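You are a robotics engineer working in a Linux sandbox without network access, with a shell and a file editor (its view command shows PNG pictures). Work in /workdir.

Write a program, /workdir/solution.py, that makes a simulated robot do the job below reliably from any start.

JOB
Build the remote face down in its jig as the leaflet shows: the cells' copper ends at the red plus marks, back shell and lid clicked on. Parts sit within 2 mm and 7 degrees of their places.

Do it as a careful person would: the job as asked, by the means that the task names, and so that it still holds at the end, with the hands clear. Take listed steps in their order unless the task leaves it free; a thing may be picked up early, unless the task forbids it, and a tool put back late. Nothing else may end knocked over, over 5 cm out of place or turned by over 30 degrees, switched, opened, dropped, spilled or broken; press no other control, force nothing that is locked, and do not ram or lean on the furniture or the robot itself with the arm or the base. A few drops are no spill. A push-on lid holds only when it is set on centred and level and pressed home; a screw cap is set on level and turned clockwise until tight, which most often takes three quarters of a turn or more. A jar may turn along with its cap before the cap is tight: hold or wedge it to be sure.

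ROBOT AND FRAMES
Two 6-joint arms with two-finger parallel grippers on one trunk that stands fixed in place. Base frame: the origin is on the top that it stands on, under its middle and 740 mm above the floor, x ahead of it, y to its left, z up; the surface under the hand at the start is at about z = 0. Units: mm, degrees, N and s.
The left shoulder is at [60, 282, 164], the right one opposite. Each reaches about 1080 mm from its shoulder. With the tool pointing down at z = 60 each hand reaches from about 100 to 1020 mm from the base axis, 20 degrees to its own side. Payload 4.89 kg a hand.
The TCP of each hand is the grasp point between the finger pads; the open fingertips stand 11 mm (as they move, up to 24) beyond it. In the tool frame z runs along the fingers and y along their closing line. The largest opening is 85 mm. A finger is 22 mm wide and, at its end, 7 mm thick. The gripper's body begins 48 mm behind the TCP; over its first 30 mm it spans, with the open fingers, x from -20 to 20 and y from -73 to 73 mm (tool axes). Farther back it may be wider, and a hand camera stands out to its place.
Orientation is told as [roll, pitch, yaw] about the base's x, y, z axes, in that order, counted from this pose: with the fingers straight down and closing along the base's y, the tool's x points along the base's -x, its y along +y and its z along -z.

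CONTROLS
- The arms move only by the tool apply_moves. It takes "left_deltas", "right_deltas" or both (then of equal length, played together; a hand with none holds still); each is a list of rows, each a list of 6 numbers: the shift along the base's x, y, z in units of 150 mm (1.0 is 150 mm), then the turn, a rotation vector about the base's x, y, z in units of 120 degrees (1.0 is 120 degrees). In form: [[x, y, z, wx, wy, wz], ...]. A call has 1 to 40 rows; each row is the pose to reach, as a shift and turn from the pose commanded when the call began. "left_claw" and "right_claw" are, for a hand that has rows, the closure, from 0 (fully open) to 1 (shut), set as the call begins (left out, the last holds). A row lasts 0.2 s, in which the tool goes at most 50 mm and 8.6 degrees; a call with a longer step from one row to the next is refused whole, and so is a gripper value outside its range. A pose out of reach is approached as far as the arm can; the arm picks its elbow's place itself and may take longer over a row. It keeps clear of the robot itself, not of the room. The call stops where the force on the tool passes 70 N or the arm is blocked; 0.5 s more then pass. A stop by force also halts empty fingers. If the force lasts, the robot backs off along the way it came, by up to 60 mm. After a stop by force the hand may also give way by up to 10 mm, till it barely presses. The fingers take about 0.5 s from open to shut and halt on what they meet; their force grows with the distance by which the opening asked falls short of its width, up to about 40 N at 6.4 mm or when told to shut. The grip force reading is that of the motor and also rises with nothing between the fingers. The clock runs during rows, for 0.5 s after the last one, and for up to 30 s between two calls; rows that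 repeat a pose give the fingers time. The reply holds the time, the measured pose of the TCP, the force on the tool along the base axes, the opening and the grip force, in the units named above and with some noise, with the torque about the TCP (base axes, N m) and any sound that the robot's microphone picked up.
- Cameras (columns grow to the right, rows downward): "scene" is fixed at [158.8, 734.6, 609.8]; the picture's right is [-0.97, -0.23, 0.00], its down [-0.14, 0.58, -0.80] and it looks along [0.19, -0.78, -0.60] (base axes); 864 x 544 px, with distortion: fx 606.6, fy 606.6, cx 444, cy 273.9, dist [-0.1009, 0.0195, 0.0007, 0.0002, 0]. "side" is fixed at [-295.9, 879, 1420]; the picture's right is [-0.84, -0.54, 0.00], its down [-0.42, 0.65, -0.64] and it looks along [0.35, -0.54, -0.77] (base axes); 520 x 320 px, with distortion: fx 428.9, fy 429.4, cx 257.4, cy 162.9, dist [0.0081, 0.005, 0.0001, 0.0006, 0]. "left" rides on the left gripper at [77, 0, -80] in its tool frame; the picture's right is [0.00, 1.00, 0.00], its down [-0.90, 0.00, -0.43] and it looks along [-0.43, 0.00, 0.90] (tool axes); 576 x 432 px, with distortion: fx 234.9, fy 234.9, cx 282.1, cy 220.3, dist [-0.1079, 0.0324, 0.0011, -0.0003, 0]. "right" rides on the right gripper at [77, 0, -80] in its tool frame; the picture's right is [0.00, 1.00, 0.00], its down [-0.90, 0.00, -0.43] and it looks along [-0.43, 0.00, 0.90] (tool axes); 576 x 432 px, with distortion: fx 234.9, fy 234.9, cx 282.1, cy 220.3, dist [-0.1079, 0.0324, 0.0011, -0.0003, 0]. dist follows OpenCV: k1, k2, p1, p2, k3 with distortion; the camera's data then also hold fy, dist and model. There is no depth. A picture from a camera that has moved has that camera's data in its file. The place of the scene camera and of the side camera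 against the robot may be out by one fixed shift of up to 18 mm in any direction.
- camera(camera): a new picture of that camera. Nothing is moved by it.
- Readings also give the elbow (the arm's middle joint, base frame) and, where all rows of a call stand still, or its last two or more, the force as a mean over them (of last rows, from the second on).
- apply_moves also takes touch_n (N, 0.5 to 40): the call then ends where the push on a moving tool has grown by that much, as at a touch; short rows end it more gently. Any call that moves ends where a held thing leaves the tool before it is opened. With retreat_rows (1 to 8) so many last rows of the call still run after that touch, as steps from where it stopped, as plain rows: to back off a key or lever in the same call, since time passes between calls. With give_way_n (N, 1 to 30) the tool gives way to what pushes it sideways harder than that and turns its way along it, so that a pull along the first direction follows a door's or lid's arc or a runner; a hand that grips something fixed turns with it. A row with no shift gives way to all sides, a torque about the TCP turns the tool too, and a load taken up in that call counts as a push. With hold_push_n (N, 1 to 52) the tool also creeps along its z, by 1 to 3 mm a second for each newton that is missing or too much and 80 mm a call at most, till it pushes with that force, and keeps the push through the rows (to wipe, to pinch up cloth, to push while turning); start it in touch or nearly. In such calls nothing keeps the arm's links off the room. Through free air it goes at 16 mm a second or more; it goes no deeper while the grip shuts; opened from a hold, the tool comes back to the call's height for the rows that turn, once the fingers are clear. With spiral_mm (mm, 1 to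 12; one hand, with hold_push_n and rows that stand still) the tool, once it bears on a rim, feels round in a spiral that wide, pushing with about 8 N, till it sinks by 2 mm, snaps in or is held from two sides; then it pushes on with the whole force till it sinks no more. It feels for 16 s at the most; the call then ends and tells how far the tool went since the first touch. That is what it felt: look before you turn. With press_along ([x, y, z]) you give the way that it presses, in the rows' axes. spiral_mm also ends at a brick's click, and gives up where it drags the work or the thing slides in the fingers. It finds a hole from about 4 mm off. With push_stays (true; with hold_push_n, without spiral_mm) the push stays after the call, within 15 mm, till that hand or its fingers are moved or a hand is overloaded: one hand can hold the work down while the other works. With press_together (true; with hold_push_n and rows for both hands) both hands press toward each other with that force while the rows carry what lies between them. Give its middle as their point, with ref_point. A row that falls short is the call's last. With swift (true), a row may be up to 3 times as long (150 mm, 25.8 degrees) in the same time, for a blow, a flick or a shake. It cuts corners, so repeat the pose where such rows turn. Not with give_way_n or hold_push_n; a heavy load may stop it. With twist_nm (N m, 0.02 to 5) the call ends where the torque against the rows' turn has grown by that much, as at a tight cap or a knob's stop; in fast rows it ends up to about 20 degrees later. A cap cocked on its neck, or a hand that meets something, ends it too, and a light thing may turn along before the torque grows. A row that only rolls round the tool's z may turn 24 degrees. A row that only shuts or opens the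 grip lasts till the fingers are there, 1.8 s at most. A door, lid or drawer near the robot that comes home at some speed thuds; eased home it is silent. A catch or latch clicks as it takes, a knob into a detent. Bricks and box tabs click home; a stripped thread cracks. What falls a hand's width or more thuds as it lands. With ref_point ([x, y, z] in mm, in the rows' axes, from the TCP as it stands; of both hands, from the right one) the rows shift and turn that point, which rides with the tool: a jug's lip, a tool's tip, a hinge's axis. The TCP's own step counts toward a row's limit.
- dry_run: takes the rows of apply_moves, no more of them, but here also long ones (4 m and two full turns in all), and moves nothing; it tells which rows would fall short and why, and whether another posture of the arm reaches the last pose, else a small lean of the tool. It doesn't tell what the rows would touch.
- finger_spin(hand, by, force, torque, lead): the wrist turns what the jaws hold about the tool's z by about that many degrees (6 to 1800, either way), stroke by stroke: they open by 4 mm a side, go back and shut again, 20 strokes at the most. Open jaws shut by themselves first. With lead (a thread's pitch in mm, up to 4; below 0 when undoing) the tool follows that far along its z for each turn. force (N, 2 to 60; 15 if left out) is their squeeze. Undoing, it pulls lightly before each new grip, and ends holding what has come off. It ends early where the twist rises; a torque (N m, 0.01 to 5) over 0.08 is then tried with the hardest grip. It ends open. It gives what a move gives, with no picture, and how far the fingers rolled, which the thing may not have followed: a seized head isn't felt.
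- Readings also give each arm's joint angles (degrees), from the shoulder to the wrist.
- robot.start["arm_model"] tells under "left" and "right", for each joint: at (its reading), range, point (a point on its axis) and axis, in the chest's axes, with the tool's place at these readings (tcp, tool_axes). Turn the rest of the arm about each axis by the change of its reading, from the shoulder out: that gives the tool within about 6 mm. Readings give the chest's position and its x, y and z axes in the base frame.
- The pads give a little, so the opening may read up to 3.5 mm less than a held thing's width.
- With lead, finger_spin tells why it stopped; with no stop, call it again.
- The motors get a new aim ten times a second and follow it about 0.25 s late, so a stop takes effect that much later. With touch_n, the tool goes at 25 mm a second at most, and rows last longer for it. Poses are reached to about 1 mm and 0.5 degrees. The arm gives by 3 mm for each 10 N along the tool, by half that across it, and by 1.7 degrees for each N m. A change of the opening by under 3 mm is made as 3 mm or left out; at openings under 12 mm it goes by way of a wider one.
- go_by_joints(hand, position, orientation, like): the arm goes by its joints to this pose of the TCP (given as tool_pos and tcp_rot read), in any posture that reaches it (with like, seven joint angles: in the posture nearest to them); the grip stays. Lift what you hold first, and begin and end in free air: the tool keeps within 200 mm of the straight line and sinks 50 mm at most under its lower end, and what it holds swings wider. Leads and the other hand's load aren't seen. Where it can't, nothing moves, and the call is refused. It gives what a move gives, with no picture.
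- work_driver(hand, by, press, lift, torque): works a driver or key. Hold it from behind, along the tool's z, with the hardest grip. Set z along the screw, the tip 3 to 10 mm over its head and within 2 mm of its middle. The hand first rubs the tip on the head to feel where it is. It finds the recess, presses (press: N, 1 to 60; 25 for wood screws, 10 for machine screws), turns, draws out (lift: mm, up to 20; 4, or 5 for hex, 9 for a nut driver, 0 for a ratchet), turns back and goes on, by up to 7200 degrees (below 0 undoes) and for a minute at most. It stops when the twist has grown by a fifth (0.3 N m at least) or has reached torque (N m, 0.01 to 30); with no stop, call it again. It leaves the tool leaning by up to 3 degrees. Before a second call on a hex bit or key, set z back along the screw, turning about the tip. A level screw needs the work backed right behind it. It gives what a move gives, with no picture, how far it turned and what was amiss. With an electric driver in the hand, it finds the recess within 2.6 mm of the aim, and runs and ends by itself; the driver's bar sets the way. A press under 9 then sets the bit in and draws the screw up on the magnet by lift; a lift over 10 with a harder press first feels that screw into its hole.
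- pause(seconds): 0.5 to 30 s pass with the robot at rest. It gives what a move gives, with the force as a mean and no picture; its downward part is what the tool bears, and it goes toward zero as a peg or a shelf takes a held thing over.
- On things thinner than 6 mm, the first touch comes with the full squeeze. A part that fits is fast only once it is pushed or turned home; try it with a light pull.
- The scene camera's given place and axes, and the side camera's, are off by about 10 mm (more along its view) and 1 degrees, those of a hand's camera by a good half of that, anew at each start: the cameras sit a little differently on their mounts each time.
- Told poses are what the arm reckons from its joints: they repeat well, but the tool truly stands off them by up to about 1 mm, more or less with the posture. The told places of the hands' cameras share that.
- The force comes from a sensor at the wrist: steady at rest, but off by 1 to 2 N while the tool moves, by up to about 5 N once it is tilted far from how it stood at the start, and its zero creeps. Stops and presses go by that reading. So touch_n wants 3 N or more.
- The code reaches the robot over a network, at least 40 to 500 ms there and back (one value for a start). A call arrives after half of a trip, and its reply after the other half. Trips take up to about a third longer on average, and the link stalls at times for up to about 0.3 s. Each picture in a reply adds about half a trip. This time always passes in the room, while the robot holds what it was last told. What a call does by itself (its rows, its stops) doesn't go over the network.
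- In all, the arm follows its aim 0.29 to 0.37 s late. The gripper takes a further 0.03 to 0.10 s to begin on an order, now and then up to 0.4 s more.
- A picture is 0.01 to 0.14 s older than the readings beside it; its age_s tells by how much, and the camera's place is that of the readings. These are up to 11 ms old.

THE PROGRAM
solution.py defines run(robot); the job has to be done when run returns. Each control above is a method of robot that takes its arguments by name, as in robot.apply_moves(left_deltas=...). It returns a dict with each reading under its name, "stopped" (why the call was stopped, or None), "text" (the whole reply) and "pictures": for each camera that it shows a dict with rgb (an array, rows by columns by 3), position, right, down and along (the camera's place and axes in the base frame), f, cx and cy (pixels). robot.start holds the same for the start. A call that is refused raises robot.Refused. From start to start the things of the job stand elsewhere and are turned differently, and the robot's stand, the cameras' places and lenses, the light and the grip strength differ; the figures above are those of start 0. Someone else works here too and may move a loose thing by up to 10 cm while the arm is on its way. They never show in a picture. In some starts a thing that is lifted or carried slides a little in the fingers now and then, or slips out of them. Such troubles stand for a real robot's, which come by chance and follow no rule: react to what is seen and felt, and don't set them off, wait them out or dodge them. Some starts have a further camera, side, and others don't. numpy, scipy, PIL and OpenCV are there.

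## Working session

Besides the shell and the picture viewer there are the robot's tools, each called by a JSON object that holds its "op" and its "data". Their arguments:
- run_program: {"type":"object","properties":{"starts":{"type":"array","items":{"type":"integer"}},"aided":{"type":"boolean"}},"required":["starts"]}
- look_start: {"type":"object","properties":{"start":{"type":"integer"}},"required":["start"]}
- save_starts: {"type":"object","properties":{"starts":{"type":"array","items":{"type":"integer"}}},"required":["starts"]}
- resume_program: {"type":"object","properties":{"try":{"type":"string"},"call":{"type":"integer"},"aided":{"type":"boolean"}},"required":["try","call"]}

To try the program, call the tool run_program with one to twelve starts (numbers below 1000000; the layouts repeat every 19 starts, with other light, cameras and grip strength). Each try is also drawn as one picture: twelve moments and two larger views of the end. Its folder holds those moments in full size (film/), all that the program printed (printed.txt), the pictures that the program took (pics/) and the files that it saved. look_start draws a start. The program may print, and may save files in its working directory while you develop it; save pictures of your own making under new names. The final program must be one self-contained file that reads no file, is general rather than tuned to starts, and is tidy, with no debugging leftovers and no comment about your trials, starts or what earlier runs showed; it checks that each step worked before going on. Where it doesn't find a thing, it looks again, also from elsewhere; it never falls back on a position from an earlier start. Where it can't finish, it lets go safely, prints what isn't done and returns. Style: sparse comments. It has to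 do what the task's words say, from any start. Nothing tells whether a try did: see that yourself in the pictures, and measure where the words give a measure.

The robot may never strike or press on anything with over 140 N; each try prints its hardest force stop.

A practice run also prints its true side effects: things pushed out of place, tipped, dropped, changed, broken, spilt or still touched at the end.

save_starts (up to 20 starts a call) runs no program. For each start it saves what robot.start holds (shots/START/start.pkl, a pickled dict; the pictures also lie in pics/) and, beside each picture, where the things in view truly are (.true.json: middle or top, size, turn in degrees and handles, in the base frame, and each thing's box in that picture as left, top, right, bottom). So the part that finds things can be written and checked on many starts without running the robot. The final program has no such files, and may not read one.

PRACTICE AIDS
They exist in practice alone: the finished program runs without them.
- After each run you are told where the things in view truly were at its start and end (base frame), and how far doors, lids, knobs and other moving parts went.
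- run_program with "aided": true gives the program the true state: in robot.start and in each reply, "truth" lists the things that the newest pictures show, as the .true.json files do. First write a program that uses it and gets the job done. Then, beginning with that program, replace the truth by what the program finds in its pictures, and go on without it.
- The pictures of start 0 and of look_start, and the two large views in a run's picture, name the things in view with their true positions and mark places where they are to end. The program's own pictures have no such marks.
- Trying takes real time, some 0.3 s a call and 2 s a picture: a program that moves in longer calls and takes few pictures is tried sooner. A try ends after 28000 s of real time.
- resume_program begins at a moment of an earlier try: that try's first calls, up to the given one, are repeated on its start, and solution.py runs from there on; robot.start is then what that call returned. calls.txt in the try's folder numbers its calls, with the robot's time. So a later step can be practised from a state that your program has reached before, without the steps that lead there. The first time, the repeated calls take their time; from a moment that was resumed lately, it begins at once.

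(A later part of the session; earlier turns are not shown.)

```bash
cd /workdir; mkdir -p tmp; python3 -c "
import json,glob,pickle,cv2,numpy as np
ims=[]
for s in range(19):
    T={}
    for f in sorted(glob.glob(f'shots/{s}/pics/*.true.json')):
        for t in json.load(open(f))['things']:
            T[(t['name'],tuple(t['centre']))]=t
    d=pickle.load(open(f'shots/{s}/start.pkl','rb'))
    print('---',s,list(d['pictures']),d['left_tool_pos'],d['right_tool_pos'],d['pictures']['scene']['position'],d['pictures']['scene']['rgb'].shape,d['pictures']['scene']['f'],d['pictures']['left']['f'],d['pictures']['left']['rgb'].shape, d['chest position'])
    for k,t in sorted(T.items()):
        print('   ',t['name'],t['centre'],t['size'],t['yaw'],t['tilt'],t['foot_top_z'], {a:b for a,b in t.items() if a not in ('name','centre','size','yaw','tilt','foot_top_z','box')} or '')
    ims.append(cv2.resize(d['pictures']['scene']['rgb'][:,:,::-1],(864,544)))
ims.append(ims[0]*0)
for k in range(5):
    cv2.imwrite(f'tmp/sc{k}.png',np.vstack([np.hstack(ims[4*k:4*k+2]),np.hstack(ims[4*k+2:4*k+4])]))
"
```

```text
--- 0 ['scene', 'right', 'left', 'side'] [615.3, 285.4, 290.5] [592.5, -200.3, 340.1] [158.8 734.6 609.8] (544, 864, 3) 606.6 234.9 (432, 576, 3) [-0.1, -0.1, 163.9]
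    back shell [288.0, -298.0, 19.0] [153.0, 50.0, 22.0] -83.0 0 [8.0, 30.0] 
    battery lid [409.0, -425.0, 6.0] [60.0, 50.0, 13.0] -156.0 0 [0.0, 13.0] 
    circuit board [345.0, 280.0, 22.0] [135.0, 40.0, 10.0] -56.0 0 [17.0, 27.0] 
    contact plate [140.0, -91.0, 5.0] [3.0, 30.0, 10.0] 159.0 0 [0.0, 11.0] 
    display [301.0, 211.0, 19.0] [36.0, 34.0, 5.0] -56.0 0 [17.0, 22.0] 
    key mat [258.0, 274.0, 20.0] [50.0, 38.0, 6.0] -56.0 0 [17.0, 24.0] 
    leaflet [613.0, -26.0, 133.0] [420.0, 193.0, 265.0] -86.0 0 [0.0, 265.0] 
    left parts board [306.0, 265.0, 9.0] [250.0, 150.0, 17.0] -56.0 0 [0.0, 17.0] 
    orange power button [221.0, 328.0, 21.0] [13.0, 28.0, 8.0] -56.0 0 [17.0, 25.0] 
    red window [440.0, 88.0, 6.0] [5.0, 22.0, 12.0] -94.0 0 [0.0, 12.0] 
    small black cell [216.0, -332.0, 19.0] [44.0, 10.0, 10.0] -83.0 9 [13.0, 25.0] 
    small black cell [226.0, -416.0, 19.0] [44.0, 10.0, 10.0] -83.0 9 [13.0, 25.0] 
--- 1 ['scene', 'right', 'left', 'side'] [605.2, 348.4, 259.5] [534.3, -170.7, 322.0] [ 514.6  868.5 1058.6] (544, 864, 3) 682.2 234.9 (432, 576, 3) [-0.0, -0.1, 164.1]
    back shell [320.0, -258.0, 19.0] [153.0, 50.0, 22.0] -100.0 0 [8.0, 30.0] 
    battery lid [461.0, -446.0, 6.0] [60.0, 50.0, 13.0] -99.0 0 [0.0, 13.0] 
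    circuit board [269.0, 243.0, 22.0] [135.0, 40.0, 10.0] -101.0 0 [17.0, 27.0] 
    contact plate [486.0, -363.0, 5.0] [3.0, 30.0, 10.0] 11.0 0 [0.0, 11.0] 
    display [189.0, 225.0, 19.0] [36.0, 34.0, 5.0] -101.0 0 [17.0, 22.0] 
    front shell [278.0, -45.0, 14.0] [153.0, 50.0, 11.0] -90.0 0 [9.0, 20.0] 
    key mat [204.0, 301.0, 20.0] [50.0, 38.0, 6.0] -101.0 0 [17.0, 24.0] 
    leaflet [575.0, -35.0, 133.0] [420.0, 193.0, 265.0] -83.0 0 [0.0, 265.0] 
    orange power button [216.0, 365.0, 21.0] [13.0, 28.0, 8.0] -101.0 0 [17.0, 25.0] 
    red window [282.0, 341.0, 14.0] [5.0, 22.0, 12.0] -5.0 0 [8.0, 20.0] 
    right parts board [273.0, -296.0, 14.0] [260.0, 150.0, 28.0] -100.0 0 [0.0, 28.0] 
    small black cell [227.0, -354.0, 19.0] [44.0, 10.0, 10.0] -100.0 9 [13.0, 25.0] 
    small black cell [241.0, -270.0, 19.0] [44.0, 10.0, 10.0] -100.0 9 [13.0, 25.0] 
--- 2 ['scene', 'right', 'left', 'side'] [610.7, 322.9, 273.2] [658.2, -295.5, 260.8] [-489.  1073.4 1103.7] (544, 864, 3) 682.2 234.9 (432, 576, 3) [0.0, -0.0, 164.0]
    back shell [411.0, -362.0, 19.0] [153.0, 50.0, 22.0] 162.0 0 [8.0, 30.0] 
    battery lid [327.0, -515.0, 9.0] [60.0, 50.0, 13.0] -122.0 8 [-3.0, 20.0] 
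    circuit board [414.0, 253.0, 22.0] [135.0, 40.0, 10.0] -86.0 0 [17.0, 27.0] 
    contact plate [414.0, -24.0, 5.0] [3.0, 30.0, 10.0] -58.0 0 [0.0, 11.0] 
    display [341.0, 216.0, 19.0] [36.0, 34.0, 5.0] -86.0 0 [17.0, 22.0] 
    key mat [336.0, 292.0, 20.0] [50.0, 38.0, 6.0] -86.0 0 [17.0, 24.0] 
    leaflet [582.0, 11.0, 133.0] [420.0, 193.0, 265.0] -93.0 0 [0.0, 265.0] 
    left parts board [373.0, 260.0, 9.0] [250.0, 150.0, 17.0] -86.0 0 [0.0, 17.0] 
    orange power button [331.0, 357.0, 21.0] [13.0, 28.0, 8.0] -86.0 0 [17.0, 25.0] 
    red window [139.0, 306.0, 6.0] [5.0, 22.0, 12.0] -18.0 0 [0.0, 12.0] 
    right parts board [336.0, -360.0, 14.0] [260.0, 150.0, 28.0] -106.0 0 [0.0, 28.0] 
    small black cell [283.0, -412.0, 19.0] [44.0, 10.0, 10.0] -106.0 9 [13.0, 25.0] 
    small black cell [308.0, -331.0, 19.0] [44.0, 10.0, 10.0] -106.0 9 [13.0, 25.0] 
--- 3 ['scene', 'right', 'left', 'side'] [469.2, 446.1, 308.2] [550.2, -107.8, 251.0] [-1.0000e+00  1.0889e+03  8.7620e+02] (544, 864, 3) 682.2 234.9 (432, 576, 3) [0.1, 0.1, 164.1]
    back shell [438.0, -251.0, 15.0] [153.0, 50.0, 22.0] -78.0 10 [-1.0, 30.0] 
    battery lid [446.0, -405.0, 6.0] [60.0, 50.0, 13.0] -69.0 0 [0.0, 13.0] 
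    circuit board [262.0, 281.0, 22.0] [135.0, 40.0, 10.0] -89.0 0 [17.0, 27.0] 
    contact plate [390.0, -11.0, 5.0] [3.0, 30.0, 10.0] -104.0 0 [0.0, 11.0] 
    display [188.0, 248.0, 19.0] [36.0, 34.0, 5.0] -89.0 0 [17.0, 22.0] 
    front shell [278.0, 55.0, 14.0] [153.0, 50.0, 11.0] -90.0 0 [9.0, 20.0] 
    key mat [187.0, 325.0, 20.0] [50.0, 38.0, 6.0] -89.0 0 [17.0, 24.0] 
    leaflet [581.0, 104.0, 133.0] [420.0, 193.0, 265.0] -104.0 0 [0.0, 265.0] 
    left parts board [222.0, 290.0, 9.0] [250.0, 150.0, 17.0] -89.0 0 [0.0, 17.0] 
    orange power button [186.0, 390.0, 21.0] [13.0, 28.0, 8.0] -89.0 0 [17.0, 25.0] 
    red window [419.0, 367.0, 6.0] [5.0, 22.0, 12.0] -7.0 0 [0.0, 12.0] 
    right parts board [338.0, -215.0, 14.0] [260.0, 150.0, 28.0] -90.0 0 [0.0, 28.0] 
    small black cell [302.0, -280.0, 19.0] [44.0, 10.0, 10.0] -90.0 9 [13.0, 25.0] 
    small black cell [302.0, -195.0, 19.0] [44.0, 10.0, 10.0] -90.0 9 [13.0, 25.0] 
--- 4 ['scene', 'right', 'left', 'side'] [564.4, 315.1, 331.7] [588.0, -216.2, 246.7] [ 228.8  979.9 1495.6] (544, 864, 3) 682.2 234.9 (432, 576, 3) [-0.0, -0.0, 163.9]
    back shell [454.0, -161.0, 11.0] [153.0, 50.0, 22.0] 90.0 0 [0.0, 22.0] 
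    battery lid [451.0, -433.0, 6.0] [60.0, 50.0, 13.0] 77.0 0 [0.0, 13.0] 
    circuit board [256.0, 204.0, 22.0] [135.0, 40.0, 10.0] -93.0 0 [17.0, 27.0] 
    contact plate [215.0, -194.0, 5.0] [3.0, 30.0, 10.0] -123.0 0 [0.0, 11.0] 
    display [179.0, 176.0, 19.0] [36.0, 34.0, 5.0] -93.0 0 [17.0, 22.0] 
    front shell [278.0, -45.0, 14.0] [153.0, 50.0, 11.0] -90.0 0 [9.0, 20.0] 
    key mat [183.0, 253.0, 20.0] [50.0, 38.0, 6.0] -93.0 0 [17.0, 24.0] 
    leaflet [603.0, 1.0, 133.0] [420.0, 193.0, 265.0] -87.0 0 [0.0, 265.0] 
    orange power button [186.0, 318.0, 21.0] [13.0, 28.0, 8.0] -93.0 0 [17.0, 25.0] 
    red window [392.0, 256.0, 6.0] [5.0, 22.0, 12.0] 151.0 0 [0.0, 12.0] 
    right parts board [338.0, -315.0, 14.0] [260.0, 150.0, 28.0] -90.0 0 [0.0, 28.0] 
    small black cell [302.0, -380.0, 19.0] [44.0, 10.0, 10.0] -90.0 9 [13.0, 25.0] 
    small black cell [302.0, -295.0, 19.0] [44.0, 10.0, 10.0] -90.0 9 [13.0, 25.0] 
--- 5 ['scene', 'right', 'left', 'side'] [298.2, 760.0, 313.0] [474.7, 6.3, 282.4] [-77.    5.  818.9] (544, 864, 3) 454.0 234.9 (432, 576, 3) [-0.1, -0.1, 163.9]
    back shell [256.0, -169.0, 19.0] [153.0, 50.0, 22.0] -102.0 0 [8.0, 30.0] 
    battery lid [502.0, -161.0, 6.0] [60.0, 50.0, 13.0] 97.0 0 [0.0, 13.0] 
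    circuit board [284.0, 304.0, 22.0] [135.0, 40.0, 10.0] -120.0 0 [17.0, 27.0] 
    contact plate [370.0, -203.0, 5.0] [3.0, 30.0, 10.0] -34.0 0 [0.0, 11.0] 
    display [203.0, 314.0, 19.0] [36.0, 34.0, 5.0] -120.0 0 [17.0, 22.0] 
    front shell [278.0, 55.0, 14.0] [153.0, 50.0, 11.0] -90.0 0 [9.0, 20.0] 
    key mat [242.0, 380.0, 20.0] [50.0, 38.0, 6.0] -120.0 0 [17.0, 24.0] 
    leaflet [536.0, 188.0, 133.0] [420.0, 193.0, 265.0] -83.0 0 [0.0, 265.0] 
    orange power button [274.0, 436.0, 21.0] [13.0, 28.0, 8.0] -120.0 0 [17.0, 25.0] 
    red window [167.0, -11.0, 6.0] [5.0, 22.0, 12.0] -87.0 0 [0.0, 12.0] 
    right parts board [207.0, -205.0, 14.0] [260.0, 150.0, 28.0] -102.0 0 [0.0, 28.0] 
    small black cell [159.0, -262.0, 19.0] [44.0, 10.0, 10.0] -102.0 9 [13.0, 25.0] 
    small black cell [176.0, -178.0, 19.0] [44.0, 10.0, 10.0] -102.0 9 [13.0, 25.0] 
--- 6 ['scene', 'right', 'left', 'side'] [517.0, 216.7, 282.5] [536.0, -166.0, 340.2] [   4.1 1094.6 1344.4] (544, 864, 3) 682.2 234.9 (432, 576, 3) [-0.1, -0.0, 164.0]
    back shell [451.0, -367.0, 11.0] [153.0, 50.0, 22.0] 162.0 0 [0.0, 22.0] 
    battery lid [403.0, -476.0, 6.0] [60.0, 50.0, 13.0] 58.0 0 [0.0, 13.0] 
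    circuit board [227.0, 196.0, 22.0] [135.0, 40.0, 10.0] -103.0 0 [17.0, 27.0] 
    contact plate [354.0, 89.0, 5.0] [3.0, 30.0, 10.0] 169.0 0 [0.0, 11.0] 
    display [146.0, 182.0, 19.0] [36.0, 34.0, 5.0] -103.0 0 [17.0, 22.0] 
    key mat [164.0, 257.0, 20.0] [50.0, 38.0, 6.0] -103.0 0 [17.0, 24.0] 
    leaflet [560.0, 4.0, 133.0] [420.0, 193.0, 265.0] -86.0 0 [0.0, 265.0] 
    left parts board [190.0, 215.0, 9.0] [250.0, 150.0, 17.0] -103.0 0 [0.0, 17.0] 
    orange power button [179.0, 320.0, 21.0] [13.0, 28.0, 8.0] -103.0 0 [17.0, 25.0] 
    red window [424.0, 105.0, 6.0] [5.0, 22.0, 12.0] -60.0 0 [0.0, 12.0] 
    right parts board [265.0, -297.0, 14.0] [260.0, 150.0, 28.0] -98.0 0 [0.0, 28.0] 
    small black cell [221.0, -356.0, 19.0] [44.0, 10.0, 10.0] -98.0 9 [13.0, 25.0] 
    small black cell [233.0, -272.0, 19.0] [44.0, 10.0, 10.0] -98.0 9 [13.0, 25.0] 
--- 7 ['scene', 'right', 'left', 'side'] [503.8, 246.7, 287.8] [518.5, -213.9, 307.6] [ 31.9 428.9 958.1] (544, 864, 3) 668.4 234.9 (432, 576, 3) [-0.1, 0.0, 164.1]
    back shell [302.0, -324.0, 19.0] [153.0, 50.0, 22.0] -95.0 0 [8.0, 30.0] 
    battery lid [502.0, -453.0, 6.0] [60.0, 50.0, 13.0] 81.0 0 [0.0, 13.0] 
    circuit board [310.0, 260.0, 22.0] [135.0, 40.0, 10.0] -59.0 0 [17.0, 27.0] 
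    contact plate [345.0, 40.0, 5.0] [3.0, 30.0, 10.0] -156.0 0 [0.0, 11.0] 
    display [263.0, 194.0, 19.0] [36.0, 34.0, 5.0] -59.0 0 [17.0, 22.0] 
    front shell [278.0, -45.0, 14.0] [153.0, 50.0, 11.0] -90.0 0 [9.0, 20.0] 
    key mat [223.0, 260.0, 20.0] [50.0, 38.0, 6.0] -59.0 0 [17.0, 24.0] 
    leaflet [614.0, -81.0, 133.0] [420.0, 193.0, 265.0] -88.0 0 [0.0, 265.0] 
    left parts board [271.0, 248.0, 9.0] [250.0, 150.0, 17.0] -59.0 0 [0.0, 17.0] 
    orange power button [190.0, 316.0, 21.0] [13.0, 28.0, 8.0] -59.0 0 [17.0, 25.0] 
    red window [425.0, -105.0, 6.0] [5.0, 22.0, 12.0] 105.0 0 [0.0, 12.0] 
    right parts board [259.0, -365.0, 14.0] [260.0, 150.0, 28.0] -95.0 0 [0.0, 28.0] 
    small black cell [218.0, -427.0, 19.0] [44.0, 10.0, 10.0] -95.0 9 [13.0, 25.0] 
    small black cell [225.0, -342.0, 19.0] [44.0, 10.0, 10.0] -95.0 9 [13.0, 25.0] 
--- 8 ['scene', 'right', 'left', 'side'] [508.6, 311.1, 301.4] [564.6, -193.4, 262.7] [ 202.8  822.8 1056.7] (544, 864, 3) 682.2 234.9 (432, 576, 3) [-0.0, -0.1, 164.1]
    back shell [333.0, -167.0, 17.0] [153.0, 50.0, 22.0] -180.0 4 [5.0, 30.0] 
    battery lid [461.0, -320.0, 6.0] [60.0, 50.0, 13.0] 32.0 0 [0.0, 13.0] 
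    circuit board [298.0, 208.0, 22.0] [135.0, 40.0, 10.0] -105.0 0 [17.0, 27.0] 
    contact plate [445.0, -118.0, 5.0] [3.0, 30.0, 10.0] 155.0 0 [0.0, 11.0] 
    display [217.0, 196.0, 19.0] [36.0, 34.0, 5.0] -105.0 0 [17.0, 22.0] 
    front shell [278.0, -45.0, 14.0] [153.0, 50.0, 11.0] -90.0 0 [9.0, 20.0] 
    key mat [237.0, 271.0, 20.0] [50.0, 38.0, 6.0] -105.0 0 [17.0, 24.0] 
    leaflet [617.0, -128.0, 133.0] [420.0, 193.0, 265.0] -91.0 0 [0.0, 265.0] 
    left parts board [261.0, 228.0, 9.0] [250.0, 150.0, 17.0] -105.0 0 [0.0, 17.0] 
    orange power button [253.0, 333.0, 21.0] [13.0, 28.0, 8.0] -105.0 0 [17.0, 25.0] 
    red window [342.0, -28.0, 6.0] [5.0, 22.0, 12.0] -175.0 0 [0.0, 12.0] 
    right parts board [338.0, -315.0, 14.0] [260.0, 150.0, 28.0] -90.0 0 [0.0, 28.0] 
    small black cell [302.0, -380.0, 19.0] [44.0, 10.0, 10.0] -90.0 9 [13.0, 25.0] 
    small black cell [302.0, -295.0, 19.0] [44.0, 10.0, 10.0] -90.0 9 [13.0, 25.0] 
--- 9 ['scene', 'right', 'left', 'side'] [584.8, 282.6, 311.7] [539.2, -155.1, 315.1] [324.9 771.3 703.3] (544, 864, 3) 682.2 234.9 (432, 576, 3) [-0.1, 0.0, 163.9]
    back shell [308.0, -268.0, 19.0] [153.0, 50.0, 22.0] -69.0 0 [8.0, 30.0] 
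    battery lid [504.0, -424.0, 6.0] [60.0, 50.0, 13.0] -22.0 0 [0.0, 13.0] 
    circuit board [299.0, 257.0, 22.0] [135.0, 40.0, 10.0] -101.0 0 [17.0, 27.0] 
    contact plate [263.0, 117.0, 5.0] [3.0, 30.0, 10.0] 86.0 0 [0.0, 11.0] 
    display [220.0, 239.0, 19.0] [36.0, 34.0, 5.0] -101.0 0 [17.0, 22.0] 
    front shell [278.0, -45.0, 14.0] [153.0, 50.0, 11.0] -90.0 0 [9.0, 20.0] 
    key mat [234.0, 315.0, 20.0] [50.0, 38.0, 6.0] -101.0 0 [17.0, 24.0] 
    leaflet [563.0, -90.0, 133.0] [420.0, 193.0, 265.0] -88.0 0 [0.0, 265.0] 
    left parts board [262.0, 274.0, 9.0] [250.0, 150.0, 17.0] -101.0 0 [0.0, 17.0] 
    orange power button [246.0, 378.0, 21.0] [13.0, 28.0, 8.0] -101.0 0 [17.0, 25.0] 
    red window [305.0, 402.0, 2.0] [5.0, 22.0, 12.0] -59.0 90 [0.0, 5.0] 
    right parts board [287.0, -324.0, 14.0] [260.0, 150.0, 28.0] -69.0 0 [0.0, 28.0] 
    small black cell [246.0, -318.0, 19.0] [44.0, 10.0, 10.0] -69.0 9 [13.0, 25.0] 
    small black cell [276.0, -397.0, 19.0] [44.0, 10.0, 10.0] -69.0 9 [13.0, 25.0] 
--- 10 ['scene', 'right', 'left', 'side'] [569.5, 296.7, 343.9] [641.4, -287.7, 303.3] [  41.7   31.7 1080.3] (544, 864, 3) 537.5 234.9 (432, 576, 3) [0.1, -0.1, 164.0]
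    back shell [275.0, -299.0, 19.0] [153.0, 50.0, 22.0] -82.0 0 [8.0, 30.0] 
    battery lid [567.0, -413.0, 6.0] [60.0, 50.0, 13.0] -140.0 0 [0.0, 13.0] 
    circuit board [357.0, 200.0, 22.0] [135.0, 40.0, 10.0] -90.0 0 [17.0, 27.0] 
    contact plate [396.0, -263.0, 5.0] [3.0, 30.0, 10.0] 171.0 0 [0.0, 11.0] 
    display [283.0, 167.0, 19.0] [36.0, 34.0, 5.0] -90.0 0 [17.0, 22.0] 
    key mat [282.0, 244.0, 20.0] [50.0, 38.0, 6.0] -90.0 0 [17.0, 24.0] 
    leaflet [585.0, -11.0, 133.0] [420.0, 193.0, 265.0] -91.0 0 [0.0, 265.0] 
    left parts board [317.0, 209.0, 9.0] [250.0, 150.0, 17.0] -90.0 0 [0.0, 17.0] 
    orange power button [282.0, 309.0, 21.0] [13.0, 28.0, 8.0] -90.0 0 [17.0, 25.0] 
    red window [208.0, -50.0, 6.0] [5.0, 22.0, 12.0] 100.0 0 [0.0, 12.0] 
    small black cell [203.0, -333.0, 19.0] [44.0, 10.0, 10.0] -82.0 9 [13.0, 25.0] 
    small black cell [215.0, -418.0, 19.0] [44.0, 10.0, 10.0] -82.0 9 [13.0, 25.0] 
--- 11 ['scene', 'right', 'left', 'side'] [605.0, 522.0, 335.4] [555.8, -74.7, 321.8] [-80.   -4.8 816.3] (544, 864, 3) 472.3 234.9 (432, 576, 3) [0.0, 0.0, 164.0]
    back shell [350.0, -219.0, 19.0] [153.0, 50.0, 22.0] -96.0 0 [8.0, 30.0] 
    battery lid [548.0, -307.0, 6.0] [60.0, 50.0, 13.0] -97.0 0 [0.0, 13.0] 
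    circuit board [373.0, 275.0, 22.0] [135.0, 40.0, 10.0] -114.0 0 [17.0, 27.0] 
    contact plate [434.0, -150.0, 5.0] [3.0, 30.0, 10.0] 114.0 0 [0.0, 11.0] 
    display [291.0, 277.0, 19.0] [36.0, 34.0, 5.0] -114.0 0 [17.0, 22.0] 
    front shell [278.0, 5.0, 14.0] [153.0, 50.0, 11.0] -90.0 0 [9.0, 20.0] 
    key mat [323.0, 347.0, 20.0] [50.0, 38.0, 6.0] -114.0 0 [17.0, 24.0] 
    leaflet [577.0, -24.0, 133.0] [420.0, 193.0, 265.0] -89.0 0 [0.0, 265.0] 
    orange power button [350.0, 406.0, 21.0] [13.0, 28.0, 8.0] -114.0 0 [17.0, 25.0] 
    red window [166.0, 54.0, 6.0] [5.0, 22.0, 12.0] 103.0 0 [0.0, 12.0] 
    right parts board [306.0, -259.0, 14.0] [260.0, 150.0, 28.0] -96.0 0 [0.0, 28.0] 
    small black cell [263.0, -320.0, 19.0] [44.0, 10.0, 10.0] -96.0 9 [13.0, 25.0] 
    small black cell [272.0, -236.0, 19.0] [44.0, 10.0, 10.0] -96.0 9 [13.0, 25.0] 
--- 12 ['scene', 'right', 'left', 'side'] [508.2, 238.3, 310.2] [487.8, -276.4, 346.4] [312.4 685.6 643.1] (544, 864, 3) 646.2 234.9 (432, 576, 3) [0.1, -0.2, 164.1]
    back shell [404.0, -309.0, 19.0] [153.0, 50.0, 22.0] -98.0 0 [8.0, 30.0] 
    battery lid [380.0, -579.0, 6.0] [60.0, 50.0, 13.0] 104.0 0 [0.0, 13.0] 
    circuit board [303.0, 186.0, 22.0] [135.0, 40.0, 10.0] -100.0 0 [17.0, 27.0] 
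    contact plate [168.0, -270.0, 5.0] [3.0, 30.0, 10.0] -42.0 0 [0.0, 11.0] 
    display [223.0, 167.0, 19.0] [36.0, 34.0, 5.0] -100.0 0 [17.0, 22.0] 
    front shell [278.0, -95.0, 14.0] [153.0, 50.0, 11.0] -90.0 0 [9.0, 20.0] 
    key mat [236.0, 243.0, 20.0] [50.0, 38.0, 6.0] -100.0 0 [17.0, 24.0] 
    leaflet [596.0, -42.0, 133.0] [420.0, 193.0, 265.0] -95.0 0 [0.0, 265.0] 
    left parts board [265.0, 202.0, 9.0] [250.0, 150.0, 17.0] -100.0 0 [0.0, 17.0] 
    orange power button [247.0, 307.0, 21.0] [13.0, 28.0, 8.0] -100.0 0 [17.0, 25.0] 
    red window [328.0, 59.0, 2.0] [5.0, 22.0, 12.0] 93.0 90 [0.0, 5.0] 
    right parts board [358.0, -348.0, 14.0] [260.0, 150.0, 28.0] -98.0 0 [0.0, 28.0] 
    small black cell [313.0, -407.0, 19.0] [44.0, 10.0, 10.0] -98.0 9 [13.0, 25.0] 
    small black cell [326.0, -323.0, 19.0] [44.0, 10.0, 10.0] -98.0 9 [13.0, 25.0] 
--- 13 ['scene', 'right', 'left', 'side'] [504.2, 247.2, 330.3] [527.2, -191.7, 326.5] [294.5 704.4 711.3] (544, 864, 3) 682.2 234.9 (432, 576, 3) [0.2, -0.0, 164.0]
    back shell [297.0, -277.0, 19.0] [153.0, 50.0, 22.0] -95.0 0 [8.0, 30.0] 
    battery lid [440.0, -308.0, 6.0] [60.0, 50.0, 13.0] -1.0 0 [0.0, 13.0] 
    circuit board [309.0, 228.0, 22.0] [135.0, 40.0, 10.0] -88.0 0 [17.0, 27.0] 
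    contact plate [147.0, -80.0, 5.0] [3.0, 30.0, 10.0] 173.0 0 [0.0, 11.0] 
    display [235.0, 194.0, 19.0] [36.0, 34.0, 5.0] -88.0 0 [17.0, 22.0] 
    key mat [233.0, 271.0, 20.0] [50.0, 38.0, 6.0] -88.0 0 [17.0, 24.0] 
    leaflet [553.0, 11.0, 133.0] [420.0, 193.0, 265.0] -99.0 0 [0.0, 265.0] 
    left parts board [269.0, 237.0, 9.0] [250.0, 150.0, 17.0] -88.0 0 [0.0, 17.0] 
    orange power button [231.0, 336.0, 21.0] [13.0, 28.0, 8.0] -88.0 0 [17.0, 25.0] 
    red window [378.0, -12.0, 6.0] [5.0, 22.0, 12.0] 23.0 0 [0.0, 12.0] 
    right parts board [253.0, -318.0, 14.0] [260.0, 150.0, 28.0] -95.0 0 [0.0, 28.0] 
    small black cell [212.0, -380.0, 19.0] [44.0, 10.0, 10.0] -95.0 9 [13.0, 25.0] 
    small black cell [219.0, -295.0, 19.0] [44.0, 10.0, 10.0] -95.0 9 [13.0, 25.0] 
--- 14 ['scene', 'right', 'left', 'side'] [599.5, 333.0, 349.5] [540.1, -152.8, 294.2] [ 158.7  975.1 1504.9] (544, 864, 3) 682.2 234.9 (432, 576, 3) [0.0, -0.1, 163.9]
    back shell [293.0, -221.0, 15.0] [153.0, 50.0, 22.0] 7.0 10 [-1.0, 30.0] 
    battery lid [393.0, -425.0, 12.0] [60.0, 50.0, 13.0] -163.0 16 [-3.0, 27.0] 
    circuit board [373.0, 238.0, 22.0] [135.0, 40.0, 10.0] -90.0 0 [17.0, 27.0] 
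    contact plate [481.0, -339.0, 5.0] [3.0, 30.0, 10.0] 139.0 0 [0.0, 11.0] 
    display [298.0, 206.0, 19.0] [36.0, 34.0, 5.0] -90.0 0 [17.0, 22.0] 
    front shell [278.0, -45.0, 14.0] [153.0, 50.0, 11.0] -90.0 0 [9.0, 20.0] 
    key mat [298.0, 283.0, 20.0] [50.0, 38.0, 6.0] -90.0 0 [17.0, 24.0] 
    leaflet [570.0, 12.0, 133.0] [420.0, 193.0, 265.0] -83.0 0 [0.0, 265.0] 
    left parts board [333.0, 248.0, 9.0] [250.0, 150.0, 17.0] -90.0 0 [0.0, 17.0] 
    orange power button [299.0, 348.0, 21.0] [13.0, 28.0, 8.0] -90.0 0 [17.0, 25.0] 
    red window [340.0, 86.0, 6.0] [5.0, 22.0, 12.0] -117.0 0 [0.0, 12.0] 
    right parts board [296.0, -364.0, 14.0] [260.0, 150.0, 28.0] -80.0 0 [0.0, 28.0] 
    small black cell [258.0, -350.0, 19.0] [44.0, 10.0, 10.0] -80.0 9 [13.0, 25.0] 
    small black cell [273.0, -434.0, 19.0] [44.0, 10.0, 10.0] -80.0 9 [13.0, 25.0] 
--- 15 ['scene', 'right', 'left', 'side'] [503.2, 248.7, 252.2] [540.9, -147.9, 259.3] [193.5 630.7 830.2] (544, 864, 3) 533.4 234.9 (432, 576, 3) [-0.2, -0.0, 163.9]
    back shell [321.0, -284.0, 19.0] [153.0, 50.0, 22.0] -71.0 0 [8.0, 30.0] 
    battery lid [407.0, -454.0, 10.0] [60.0, 50.0, 13.0] 55.0 10 [-1.0, 21.0] 
    circuit board [259.0, 268.0, 22.0] [135.0, 40.0, 10.0] -87.0 0 [17.0, 27.0] 
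    contact plate [435.0, -33.0, 5.0] [3.0, 30.0, 10.0] 112.0 0 [0.0, 11.0] 
    display [186.0, 232.0, 19.0] [36.0, 34.0, 5.0] -87.0 0 [17.0, 22.0] 
    front shell [228.0, -45.0, 14.0] [153.0, 50.0, 11.0] -90.0 0 [9.0, 20.0] 
    key mat [182.0, 309.0, 20.0] [50.0, 38.0, 6.0] -87.0 0 [17.0, 24.0] 
    leaflet [577.0, -41.0, 133.0] [420.0, 193.0, 265.0] -89.0 0 [0.0, 265.0] 
    left parts board [219.0, 275.0, 9.0] [250.0, 150.0, 17.0] -87.0 0 [0.0, 17.0] 
    orange power button [179.0, 374.0, 21.0] [13.0, 28.0, 8.0] -87.0 0 [17.0, 25.0] 
    right parts board [298.0, -339.0, 14.0] [260.0, 150.0, 28.0] -71.0 0 [0.0, 28.0] 
    small black cell [258.0, -332.0, 19.0] [44.0, 10.0, 10.0] -71.0 9 [13.0, 25.0] 
    small black cell [285.0, -412.0, 19.0] [44.0, 10.0, 10.0] -71.0 9 [13.0, 25.0] 
--- 16 ['scene', 'right', 'left', 'side'] [580.0, 289.5, 344.8] [536.7, -163.0, 294.0] [ 459.4  754.1 1131.9] (544, 864, 3) 682.2 234.9 (432, 576, 3) [-0.3, -0.0, 164.0]
    back shell [327.0, -256.0, 19.0] [153.0, 50.0, 22.0] -85.0 0 [8.0, 30.0] 
    battery lid [389.0, -442.0, 8.0] [60.0, 50.0, 13.0] -66.0 8 [-3.0, 19.0] 
    circuit board [266.0, 186.0, 22.0] [135.0, 40.0, 10.0] -98.0 0 [17.0, 27.0] 
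    display [187.0, 164.0, 19.0] [36.0, 34.0, 5.0] -98.0 0 [17.0, 22.0] 
    front shell [278.0, -45.0, 14.0] [153.0, 50.0, 11.0] -90.0 0 [9.0, 20.0] 
    key mat [198.0, 241.0, 20.0] [50.0, 38.0, 6.0] -98.0 0 [17.0, 24.0] 
    leaflet [563.0, -140.0, 133.0] [420.0, 193.0, 265.0] -73.0 0 [0.0, 265.0] 
    orange power button [208.0, 305.0, 21.0] [13.0, 28.0, 8.0] -98.0 0 [17.0, 25.0] 
    red window [438.0, 353.0, 6.0] [5.0, 22.0, 12.0] 102.0 0 [0.0, 12.0] 
    right parts board [291.0, -304.0, 14.0] [260.0, 150.0, 28.0] -85.0 0 [0.0, 28.0] 
    small black cell [254.0, -287.0, 19.0] [44.0, 10.0, 10.0] -85.0 9 [13.0, 25.0] 
    small black cell [261.0, -372.0, 19.0] [44.0, 10.0, 10.0] -85.0 9 [13.0, 25.0] 
--- 17 ['scene', 'right', 'left', 'side'] [522.2, 205.0, 349.8] [532.5, -177.0, 241.4] [267.9 946.5 884.7] (544, 864, 3) 682.2 234.9 (432, 576, 3) [-0.1, -0.1, 164.1]
    back shell [362.0, -291.0, 19.0] [153.0, 50.0, 22.0] -170.0 0 [8.0, 30.0] 
    battery lid [438.0, -471.0, 6.0] [60.0, 50.0, 13.0] -16.0 0 [0.0, 13.0] 
    circuit board [334.0, 185.0, 22.0] [135.0, 40.0, 10.0] -100.0 0 [17.0, 27.0] 
    contact plate [369.0, -140.0, 5.0] [3.0, 30.0, 10.0] 177.0 0 [0.0, 11.0] 
    display [255.0, 166.0, 19.0] [36.0, 34.0, 5.0] -100.0 0 [17.0, 22.0] 
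    front shell [278.0, -45.0, 14.0] [153.0, 50.0, 11.0] -90.0 0 [9.0, 20.0] 
    key mat [268.0, 242.0, 20.0] [50.0, 38.0, 6.0] -100.0 0 [17.0, 24.0] 
    leaflet [614.0, -111.0, 133.0] [420.0, 193.0, 265.0] -86.0 0 [0.0, 265.0] 
    left parts board [296.0, 201.0, 9.0] [250.0, 150.0, 17.0] -100.0 0 [0.0, 17.0] 
    orange power button [279.0, 306.0, 21.0] [13.0, 28.0, 8.0] -100.0 0 [17.0, 25.0] 
    red window [392.0, 31.0, 6.0] [5.0, 22.0, 12.0] -6.0 0 [0.0, 12.0] 
    right parts board [302.0, -330.0, 14.0] [260.0, 150.0, 28.0] -59.0 0 [0.0, 28.0] 
    small black cell [261.0, -332.0, 19.0] [44.0, 10.0, 10.0] -59.0 9 [13.0, 25.0] 
    small black cell [305.0, -404.0, 19.0] [44.0, 10.0, 10.0] -59.0 9 [13.0, 25.0] 
--- 18 ['scene', 'right', 'left', 'side'] [561.9, 352.2, 302.7] [545.3, -133.0, 299.6] [ 374.7  861.8 1087.7] (544, 864, 3) 682.2 234.9 (432, 576, 3) [-0.1, 0.1, 164.0]
    back shell [344.0, -205.0, 19.0] [153.0, 50.0, 22.0] -90.0 0 [8.0, 30.0] 
    battery lid [337.0, -473.0, 6.0] [60.0, 50.0, 13.0] 179.0 0 [0.0, 13.0] 
    circuit board [303.0, 271.0, 22.0] [135.0, 40.0, 10.0] -69.0 0 [17.0, 27.0] 
    contact plate [254.0, -110.0, 12.0] [3.0, 30.0, 10.0] 38.0 8 [5.0, 19.0] 
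    display [244.0, 214.0, 19.0] [36.0, 34.0, 5.0] -69.0 0 [17.0, 22.0] 
    front shell [228.0, 5.0, 14.0] [153.0, 50.0, 11.0] -90.0 0 [9.0, 20.0] 
    key mat [217.0, 286.0, 20.0] [50.0, 38.0, 6.0] -69.0 0 [17.0, 24.0] 
    leaflet [521.0, 87.0, 133.0] [420.0, 193.0, 265.0] -90.0 0 [0.0, 265.0] 
    left parts board [262.0, 266.0, 9.0] [250.0, 150.0, 17.0] -69.0 0 [0.0, 17.0] 
    orange power button [194.0, 347.0, 21.0] [13.0, 28.0, 8.0] -69.0 0 [17.0, 25.0] 
    red window [348.0, 177.0, 14.0] [5.0, 22.0, 12.0] 157.0 0 [8.0, 20.0] 
    right parts board [303.0, -250.0, 14.0] [260.0, 150.0, 28.0] -90.0 0 [0.0, 28.0] 
    small black cell [268.0, -315.0, 19.0] [44.0, 10.0, 10.0] -90.0 9 [13.0, 25.0] 
    small black cell [268.0, -230.0, 19.0] [44.0, 10.0, 10.0] -90.0 9 [13.0, 25.0] 
```

View /workdir/tmp/sc0.png

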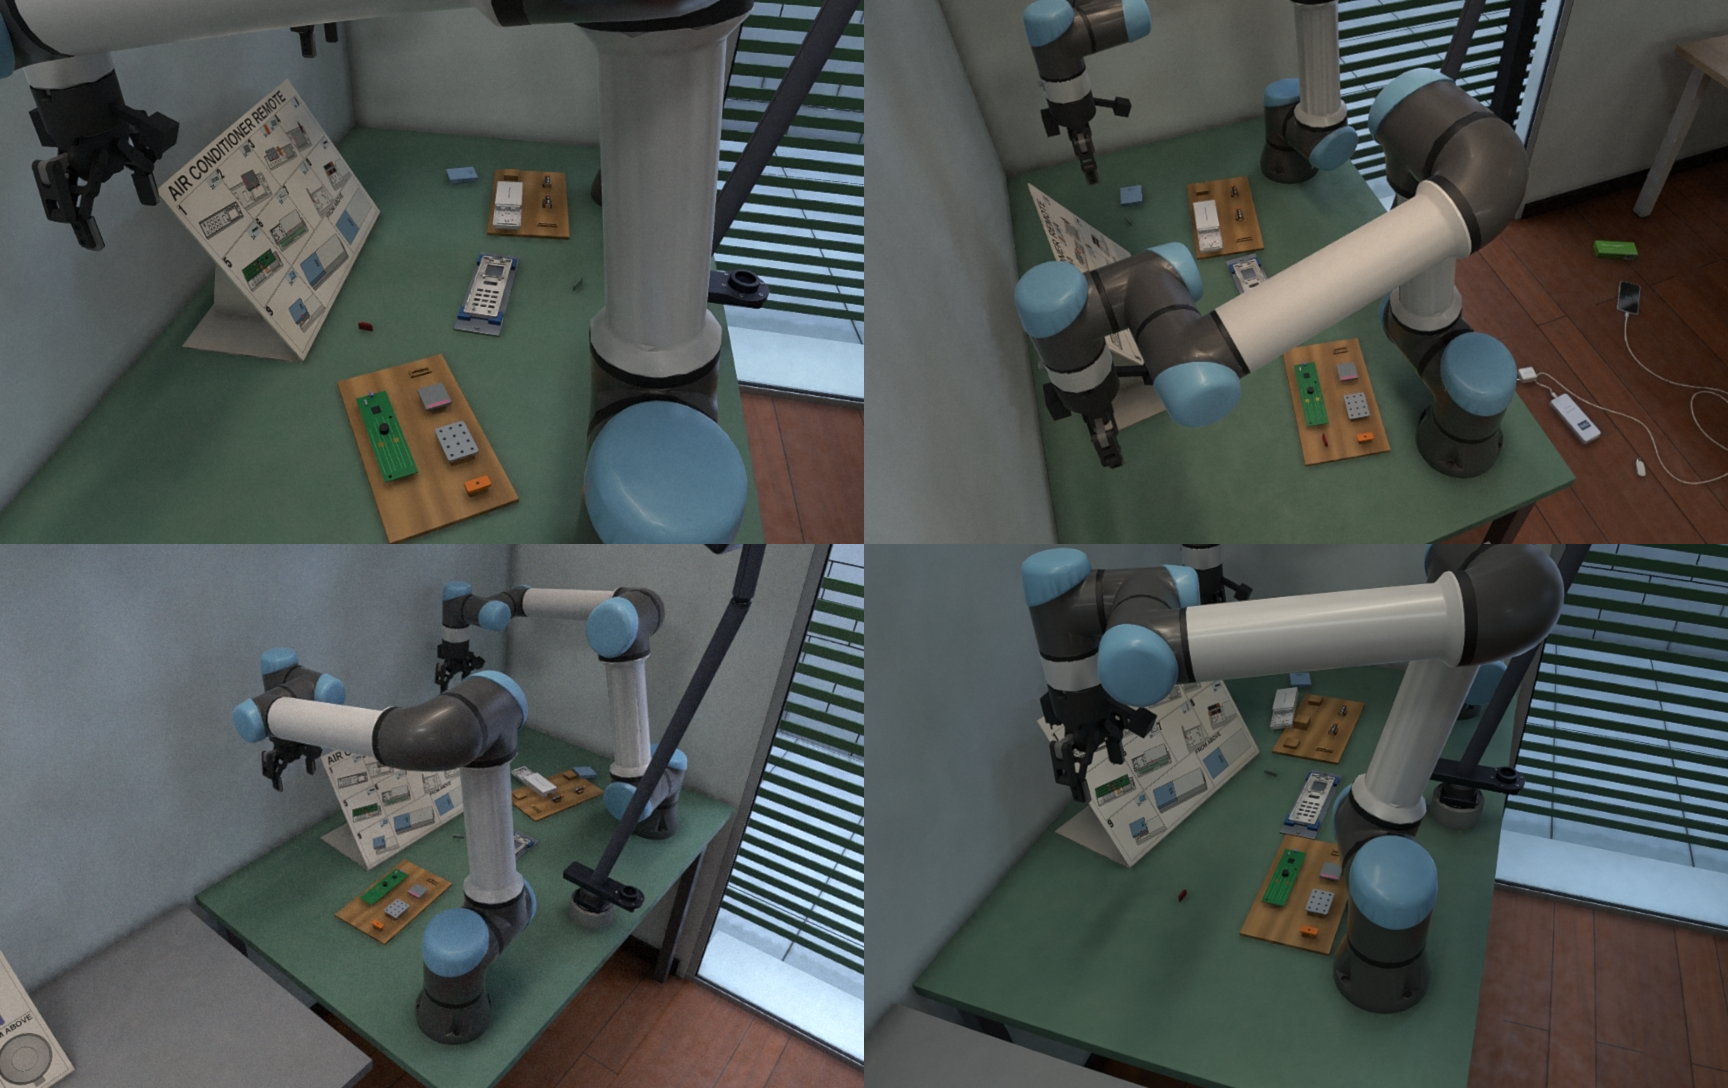

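```bash
cd /workdir; python3 -c "
import pickle,cv2,numpy as np
ims=[]
for s in range(4,19):
    d=pickle.load(open(f'shots/{s}/start.pkl','rb'))
    im=cv2.resize(d['pictures']['scene']['rgb'][:,:,::-1],(648,408),interpolation=cv2.INTER_AREA)
    cv2.putText(im,str(s),(5,25),0,0.9,(0,255,255),2)
    ims.append(im)
ims+= [ims[0]*0]*3
for k in range(2):
    cv2.imwrite(f'tmp/sc{k}.png',np.vstack([np.hstack(ims[9*k+3*r:9*k+3*r+3]) for r in range(3 if k==0 else 2)]))
"
```

```text
(no output)
```

View /workdir/tmp/sc0.png

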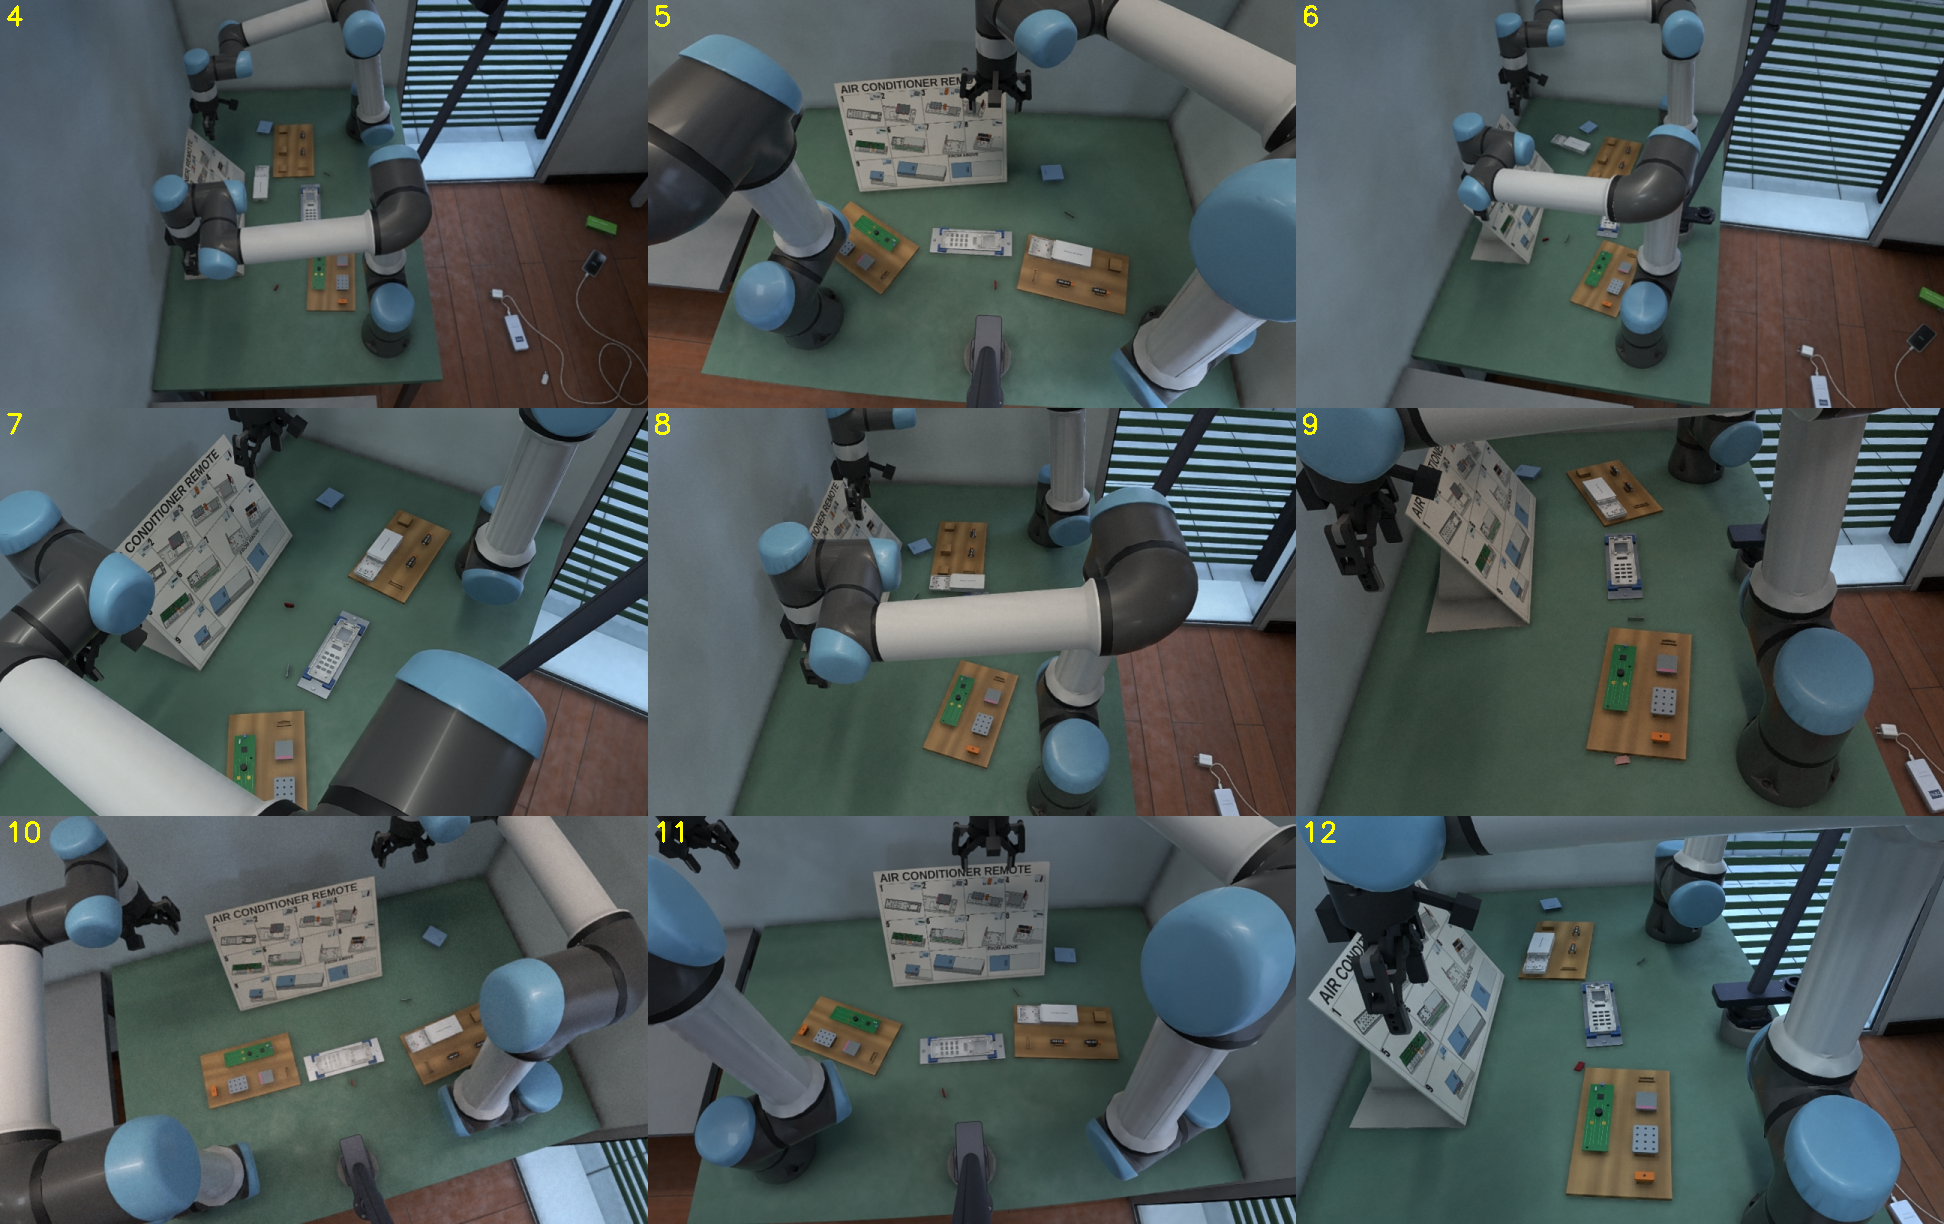

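{"op": "look_start", "data": {"start": 10}}

```text
time: 0.0
left_tool_pos: [569.5, 296.7, 343.9]
left_tcp_rot: [0.0, 0.0, 0.1]
left_ft_force: [0.0, 0.0, 0.0]
left_ft_torque: [0.0, 0.0, 0.0]
left_gripper_width: 85.1
left_finger_force: 0.0
left_joint angles: [-1.2, 2.0, 0.0, 88.4, 90.4, 90.0, -1.2]
left_elbow: [75.1, 413.1, 588.9]
right_tool_pos: [641.4, -287.7, 303.3]
right_tcp_rot: [0.0, 0.0, 0.0]
right_ft_force: [0.0, 0.0, 0.0]
right_ft_torque: [0.0, 0.0, 0.0]
right_gripper_width: 85.1
right_finger_force: 0.1
right_joint angles: [-0.2, 12.3, 0.0, 82.7, 94.9, 90.0, -0.2]
right_elbow: [151.3, -412.8, 579.0]
chest position: [0.1, -0.1, 164.0]
chest axes: [[1.0, 0.0004, 0.0], [-0.0004, 1.0, 0.0], [0.0, 0.0, 1.0]]
pictures: runs/002_start10/pics/000_scene.png, runs/002_start10/pics/000_right.png, runs/002_start10/pics/000_left.png, runs/002_start10/pics/000_side.png
```

```bash
mkdir -p /workdir/dev && cd /workdir && cat > dev/lib0.py <<'EOF'
import pickle, time, os
import numpy as np, cv2
from scipy.spatial.transform import Rotation as Rot

R0 = np.diag([-1.0, 1.0, -1.0])
def rpy2R(rpy): return Rot.from_euler('xyz', rpy, degrees=True).as_matrix() @ R0
def Rz(d): return Rot.from_euler('z', d, degrees=True).as_matrix()
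def Ry(d): return Rot.from_euler('y', d, degrees=True).as_matrix()
def Rx(d): return Rot.from_euler('x', d, degrees=True).as_matrix()
CAM_P = np.array([77., 0, -80])
CAM_R = np.array([[0, 1, 0], [-0.9026, 0, -0.4304], [-0.4304, 0, 0.9026]]).T

class Bot:
    def __init__(s, robot):
        s.r = robot; s.last = robot.start; s.shots = []
        s.cmd = {h: s.pose(h) for h in ('left', 'right')}
    def pose(s, h):
        return np.array(s.last[h + '_tool_pos'], float), rpy2R(s.last[h + '_tcp_rot'])
    def move(s, h, p=None, R=None, claw=None, step=45., turn=8., hold=0, **kw):
        p0, Rc = s.cmd[h]
        p = p0 if p is None else np.array(p, float); R = Rc if R is None else R
        w = Rot.from_matrix(R @ Rc.T).as_rotvec(degrees=True); d = p - p0
        n = max(1, int(np.ceil(max(np.linalg.norm(d) / step, np.linalg.norm(w) / turn))))
        rows = [list(np.r_[d / 150, w / 120] * min(i + 1, n) / n) for i in range(n + hold)]
        a = {h + '_deltas': rows}
        if claw is not None: a[h + '_claw'] = claw
        s.last = s.r.apply_moves(**a, **kw)
        s.cmd[h] = (p, R) if not s.last['stopped'] else s.pose(h)
        if s.last['stopped']: print('STOP', s.last['stopped'])
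        return s.last
    def shot(s, cam, tag=''):
        r = s.r.camera(camera=cam)
        d = dict(r['pictures'][cam]); d['tag'] = tag; d['cam'] = cam
        d['read'] = {k: v for k, v in s.last.items() if k not in ('pictures',)}
        s.shots.append(d)
        return d
    def aim(s, h, target, dist, yaw=0., lean=0., **kw):
        """camera at dist from target; lean 0 = camera looks straight down"""
        R = Rz(yaw) @ Ry(25.5 - lean) @ R0
        along = R @ CAM_R[:, 2]
        return s.move(h, np.array(target) - along * dist - R @ CAM_P, R, **kw)
    def save(s):
        pickle.dump(s.shots, open('shots.pkl', 'wb'))
EOF
cat > dev/e1.py <<'EOF'
def run(robot):
    b = Bot(robot)
    print(os.getcwd(), os.listdir('.'))
    r = b.move('right', [380, -200, 340])
    print({k: v for k, v in r.items() if k != 'pictures'}, list(r['pictures']))
    r = robot.camera(camera='right')
    print({k: v for k, v in r.items() if k != 'pictures'}, list(r['pictures']))
    b.move('left', [400, 400, 330])
    # leaflet
    c = np.array([613., -26, 0]); Rl = Rz(4)
    b.aim('right', c + Rl @ [-15, 0, 135], 330, yaw=4, lean=55, hold=2); b.shot('right', 'leaf')
    for u in (-120, 0, 120):
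        for (dx, z) in ((20, 180), (-50, 75)):
            b.aim('right', c + Rl @ [dx, u, z], 190, yaw=4, lean=55, hold=2); b.shot('right', 'leaf')
    b.move('right', [300, -45, 250], R0)
    for t, nm in (([278, -45, 15], 'jig'), ([288, -298, 25], 'back'), ([220, -374, 20], 'cells'), ([409, -425, 10], 'lid')):
        b.aim('right', t, 170, hold=2); b.shot('right', nm)
    b.save()
EOF
cat dev/lib0.py dev/e1.py > solution.py
```

```text
(no output)
```

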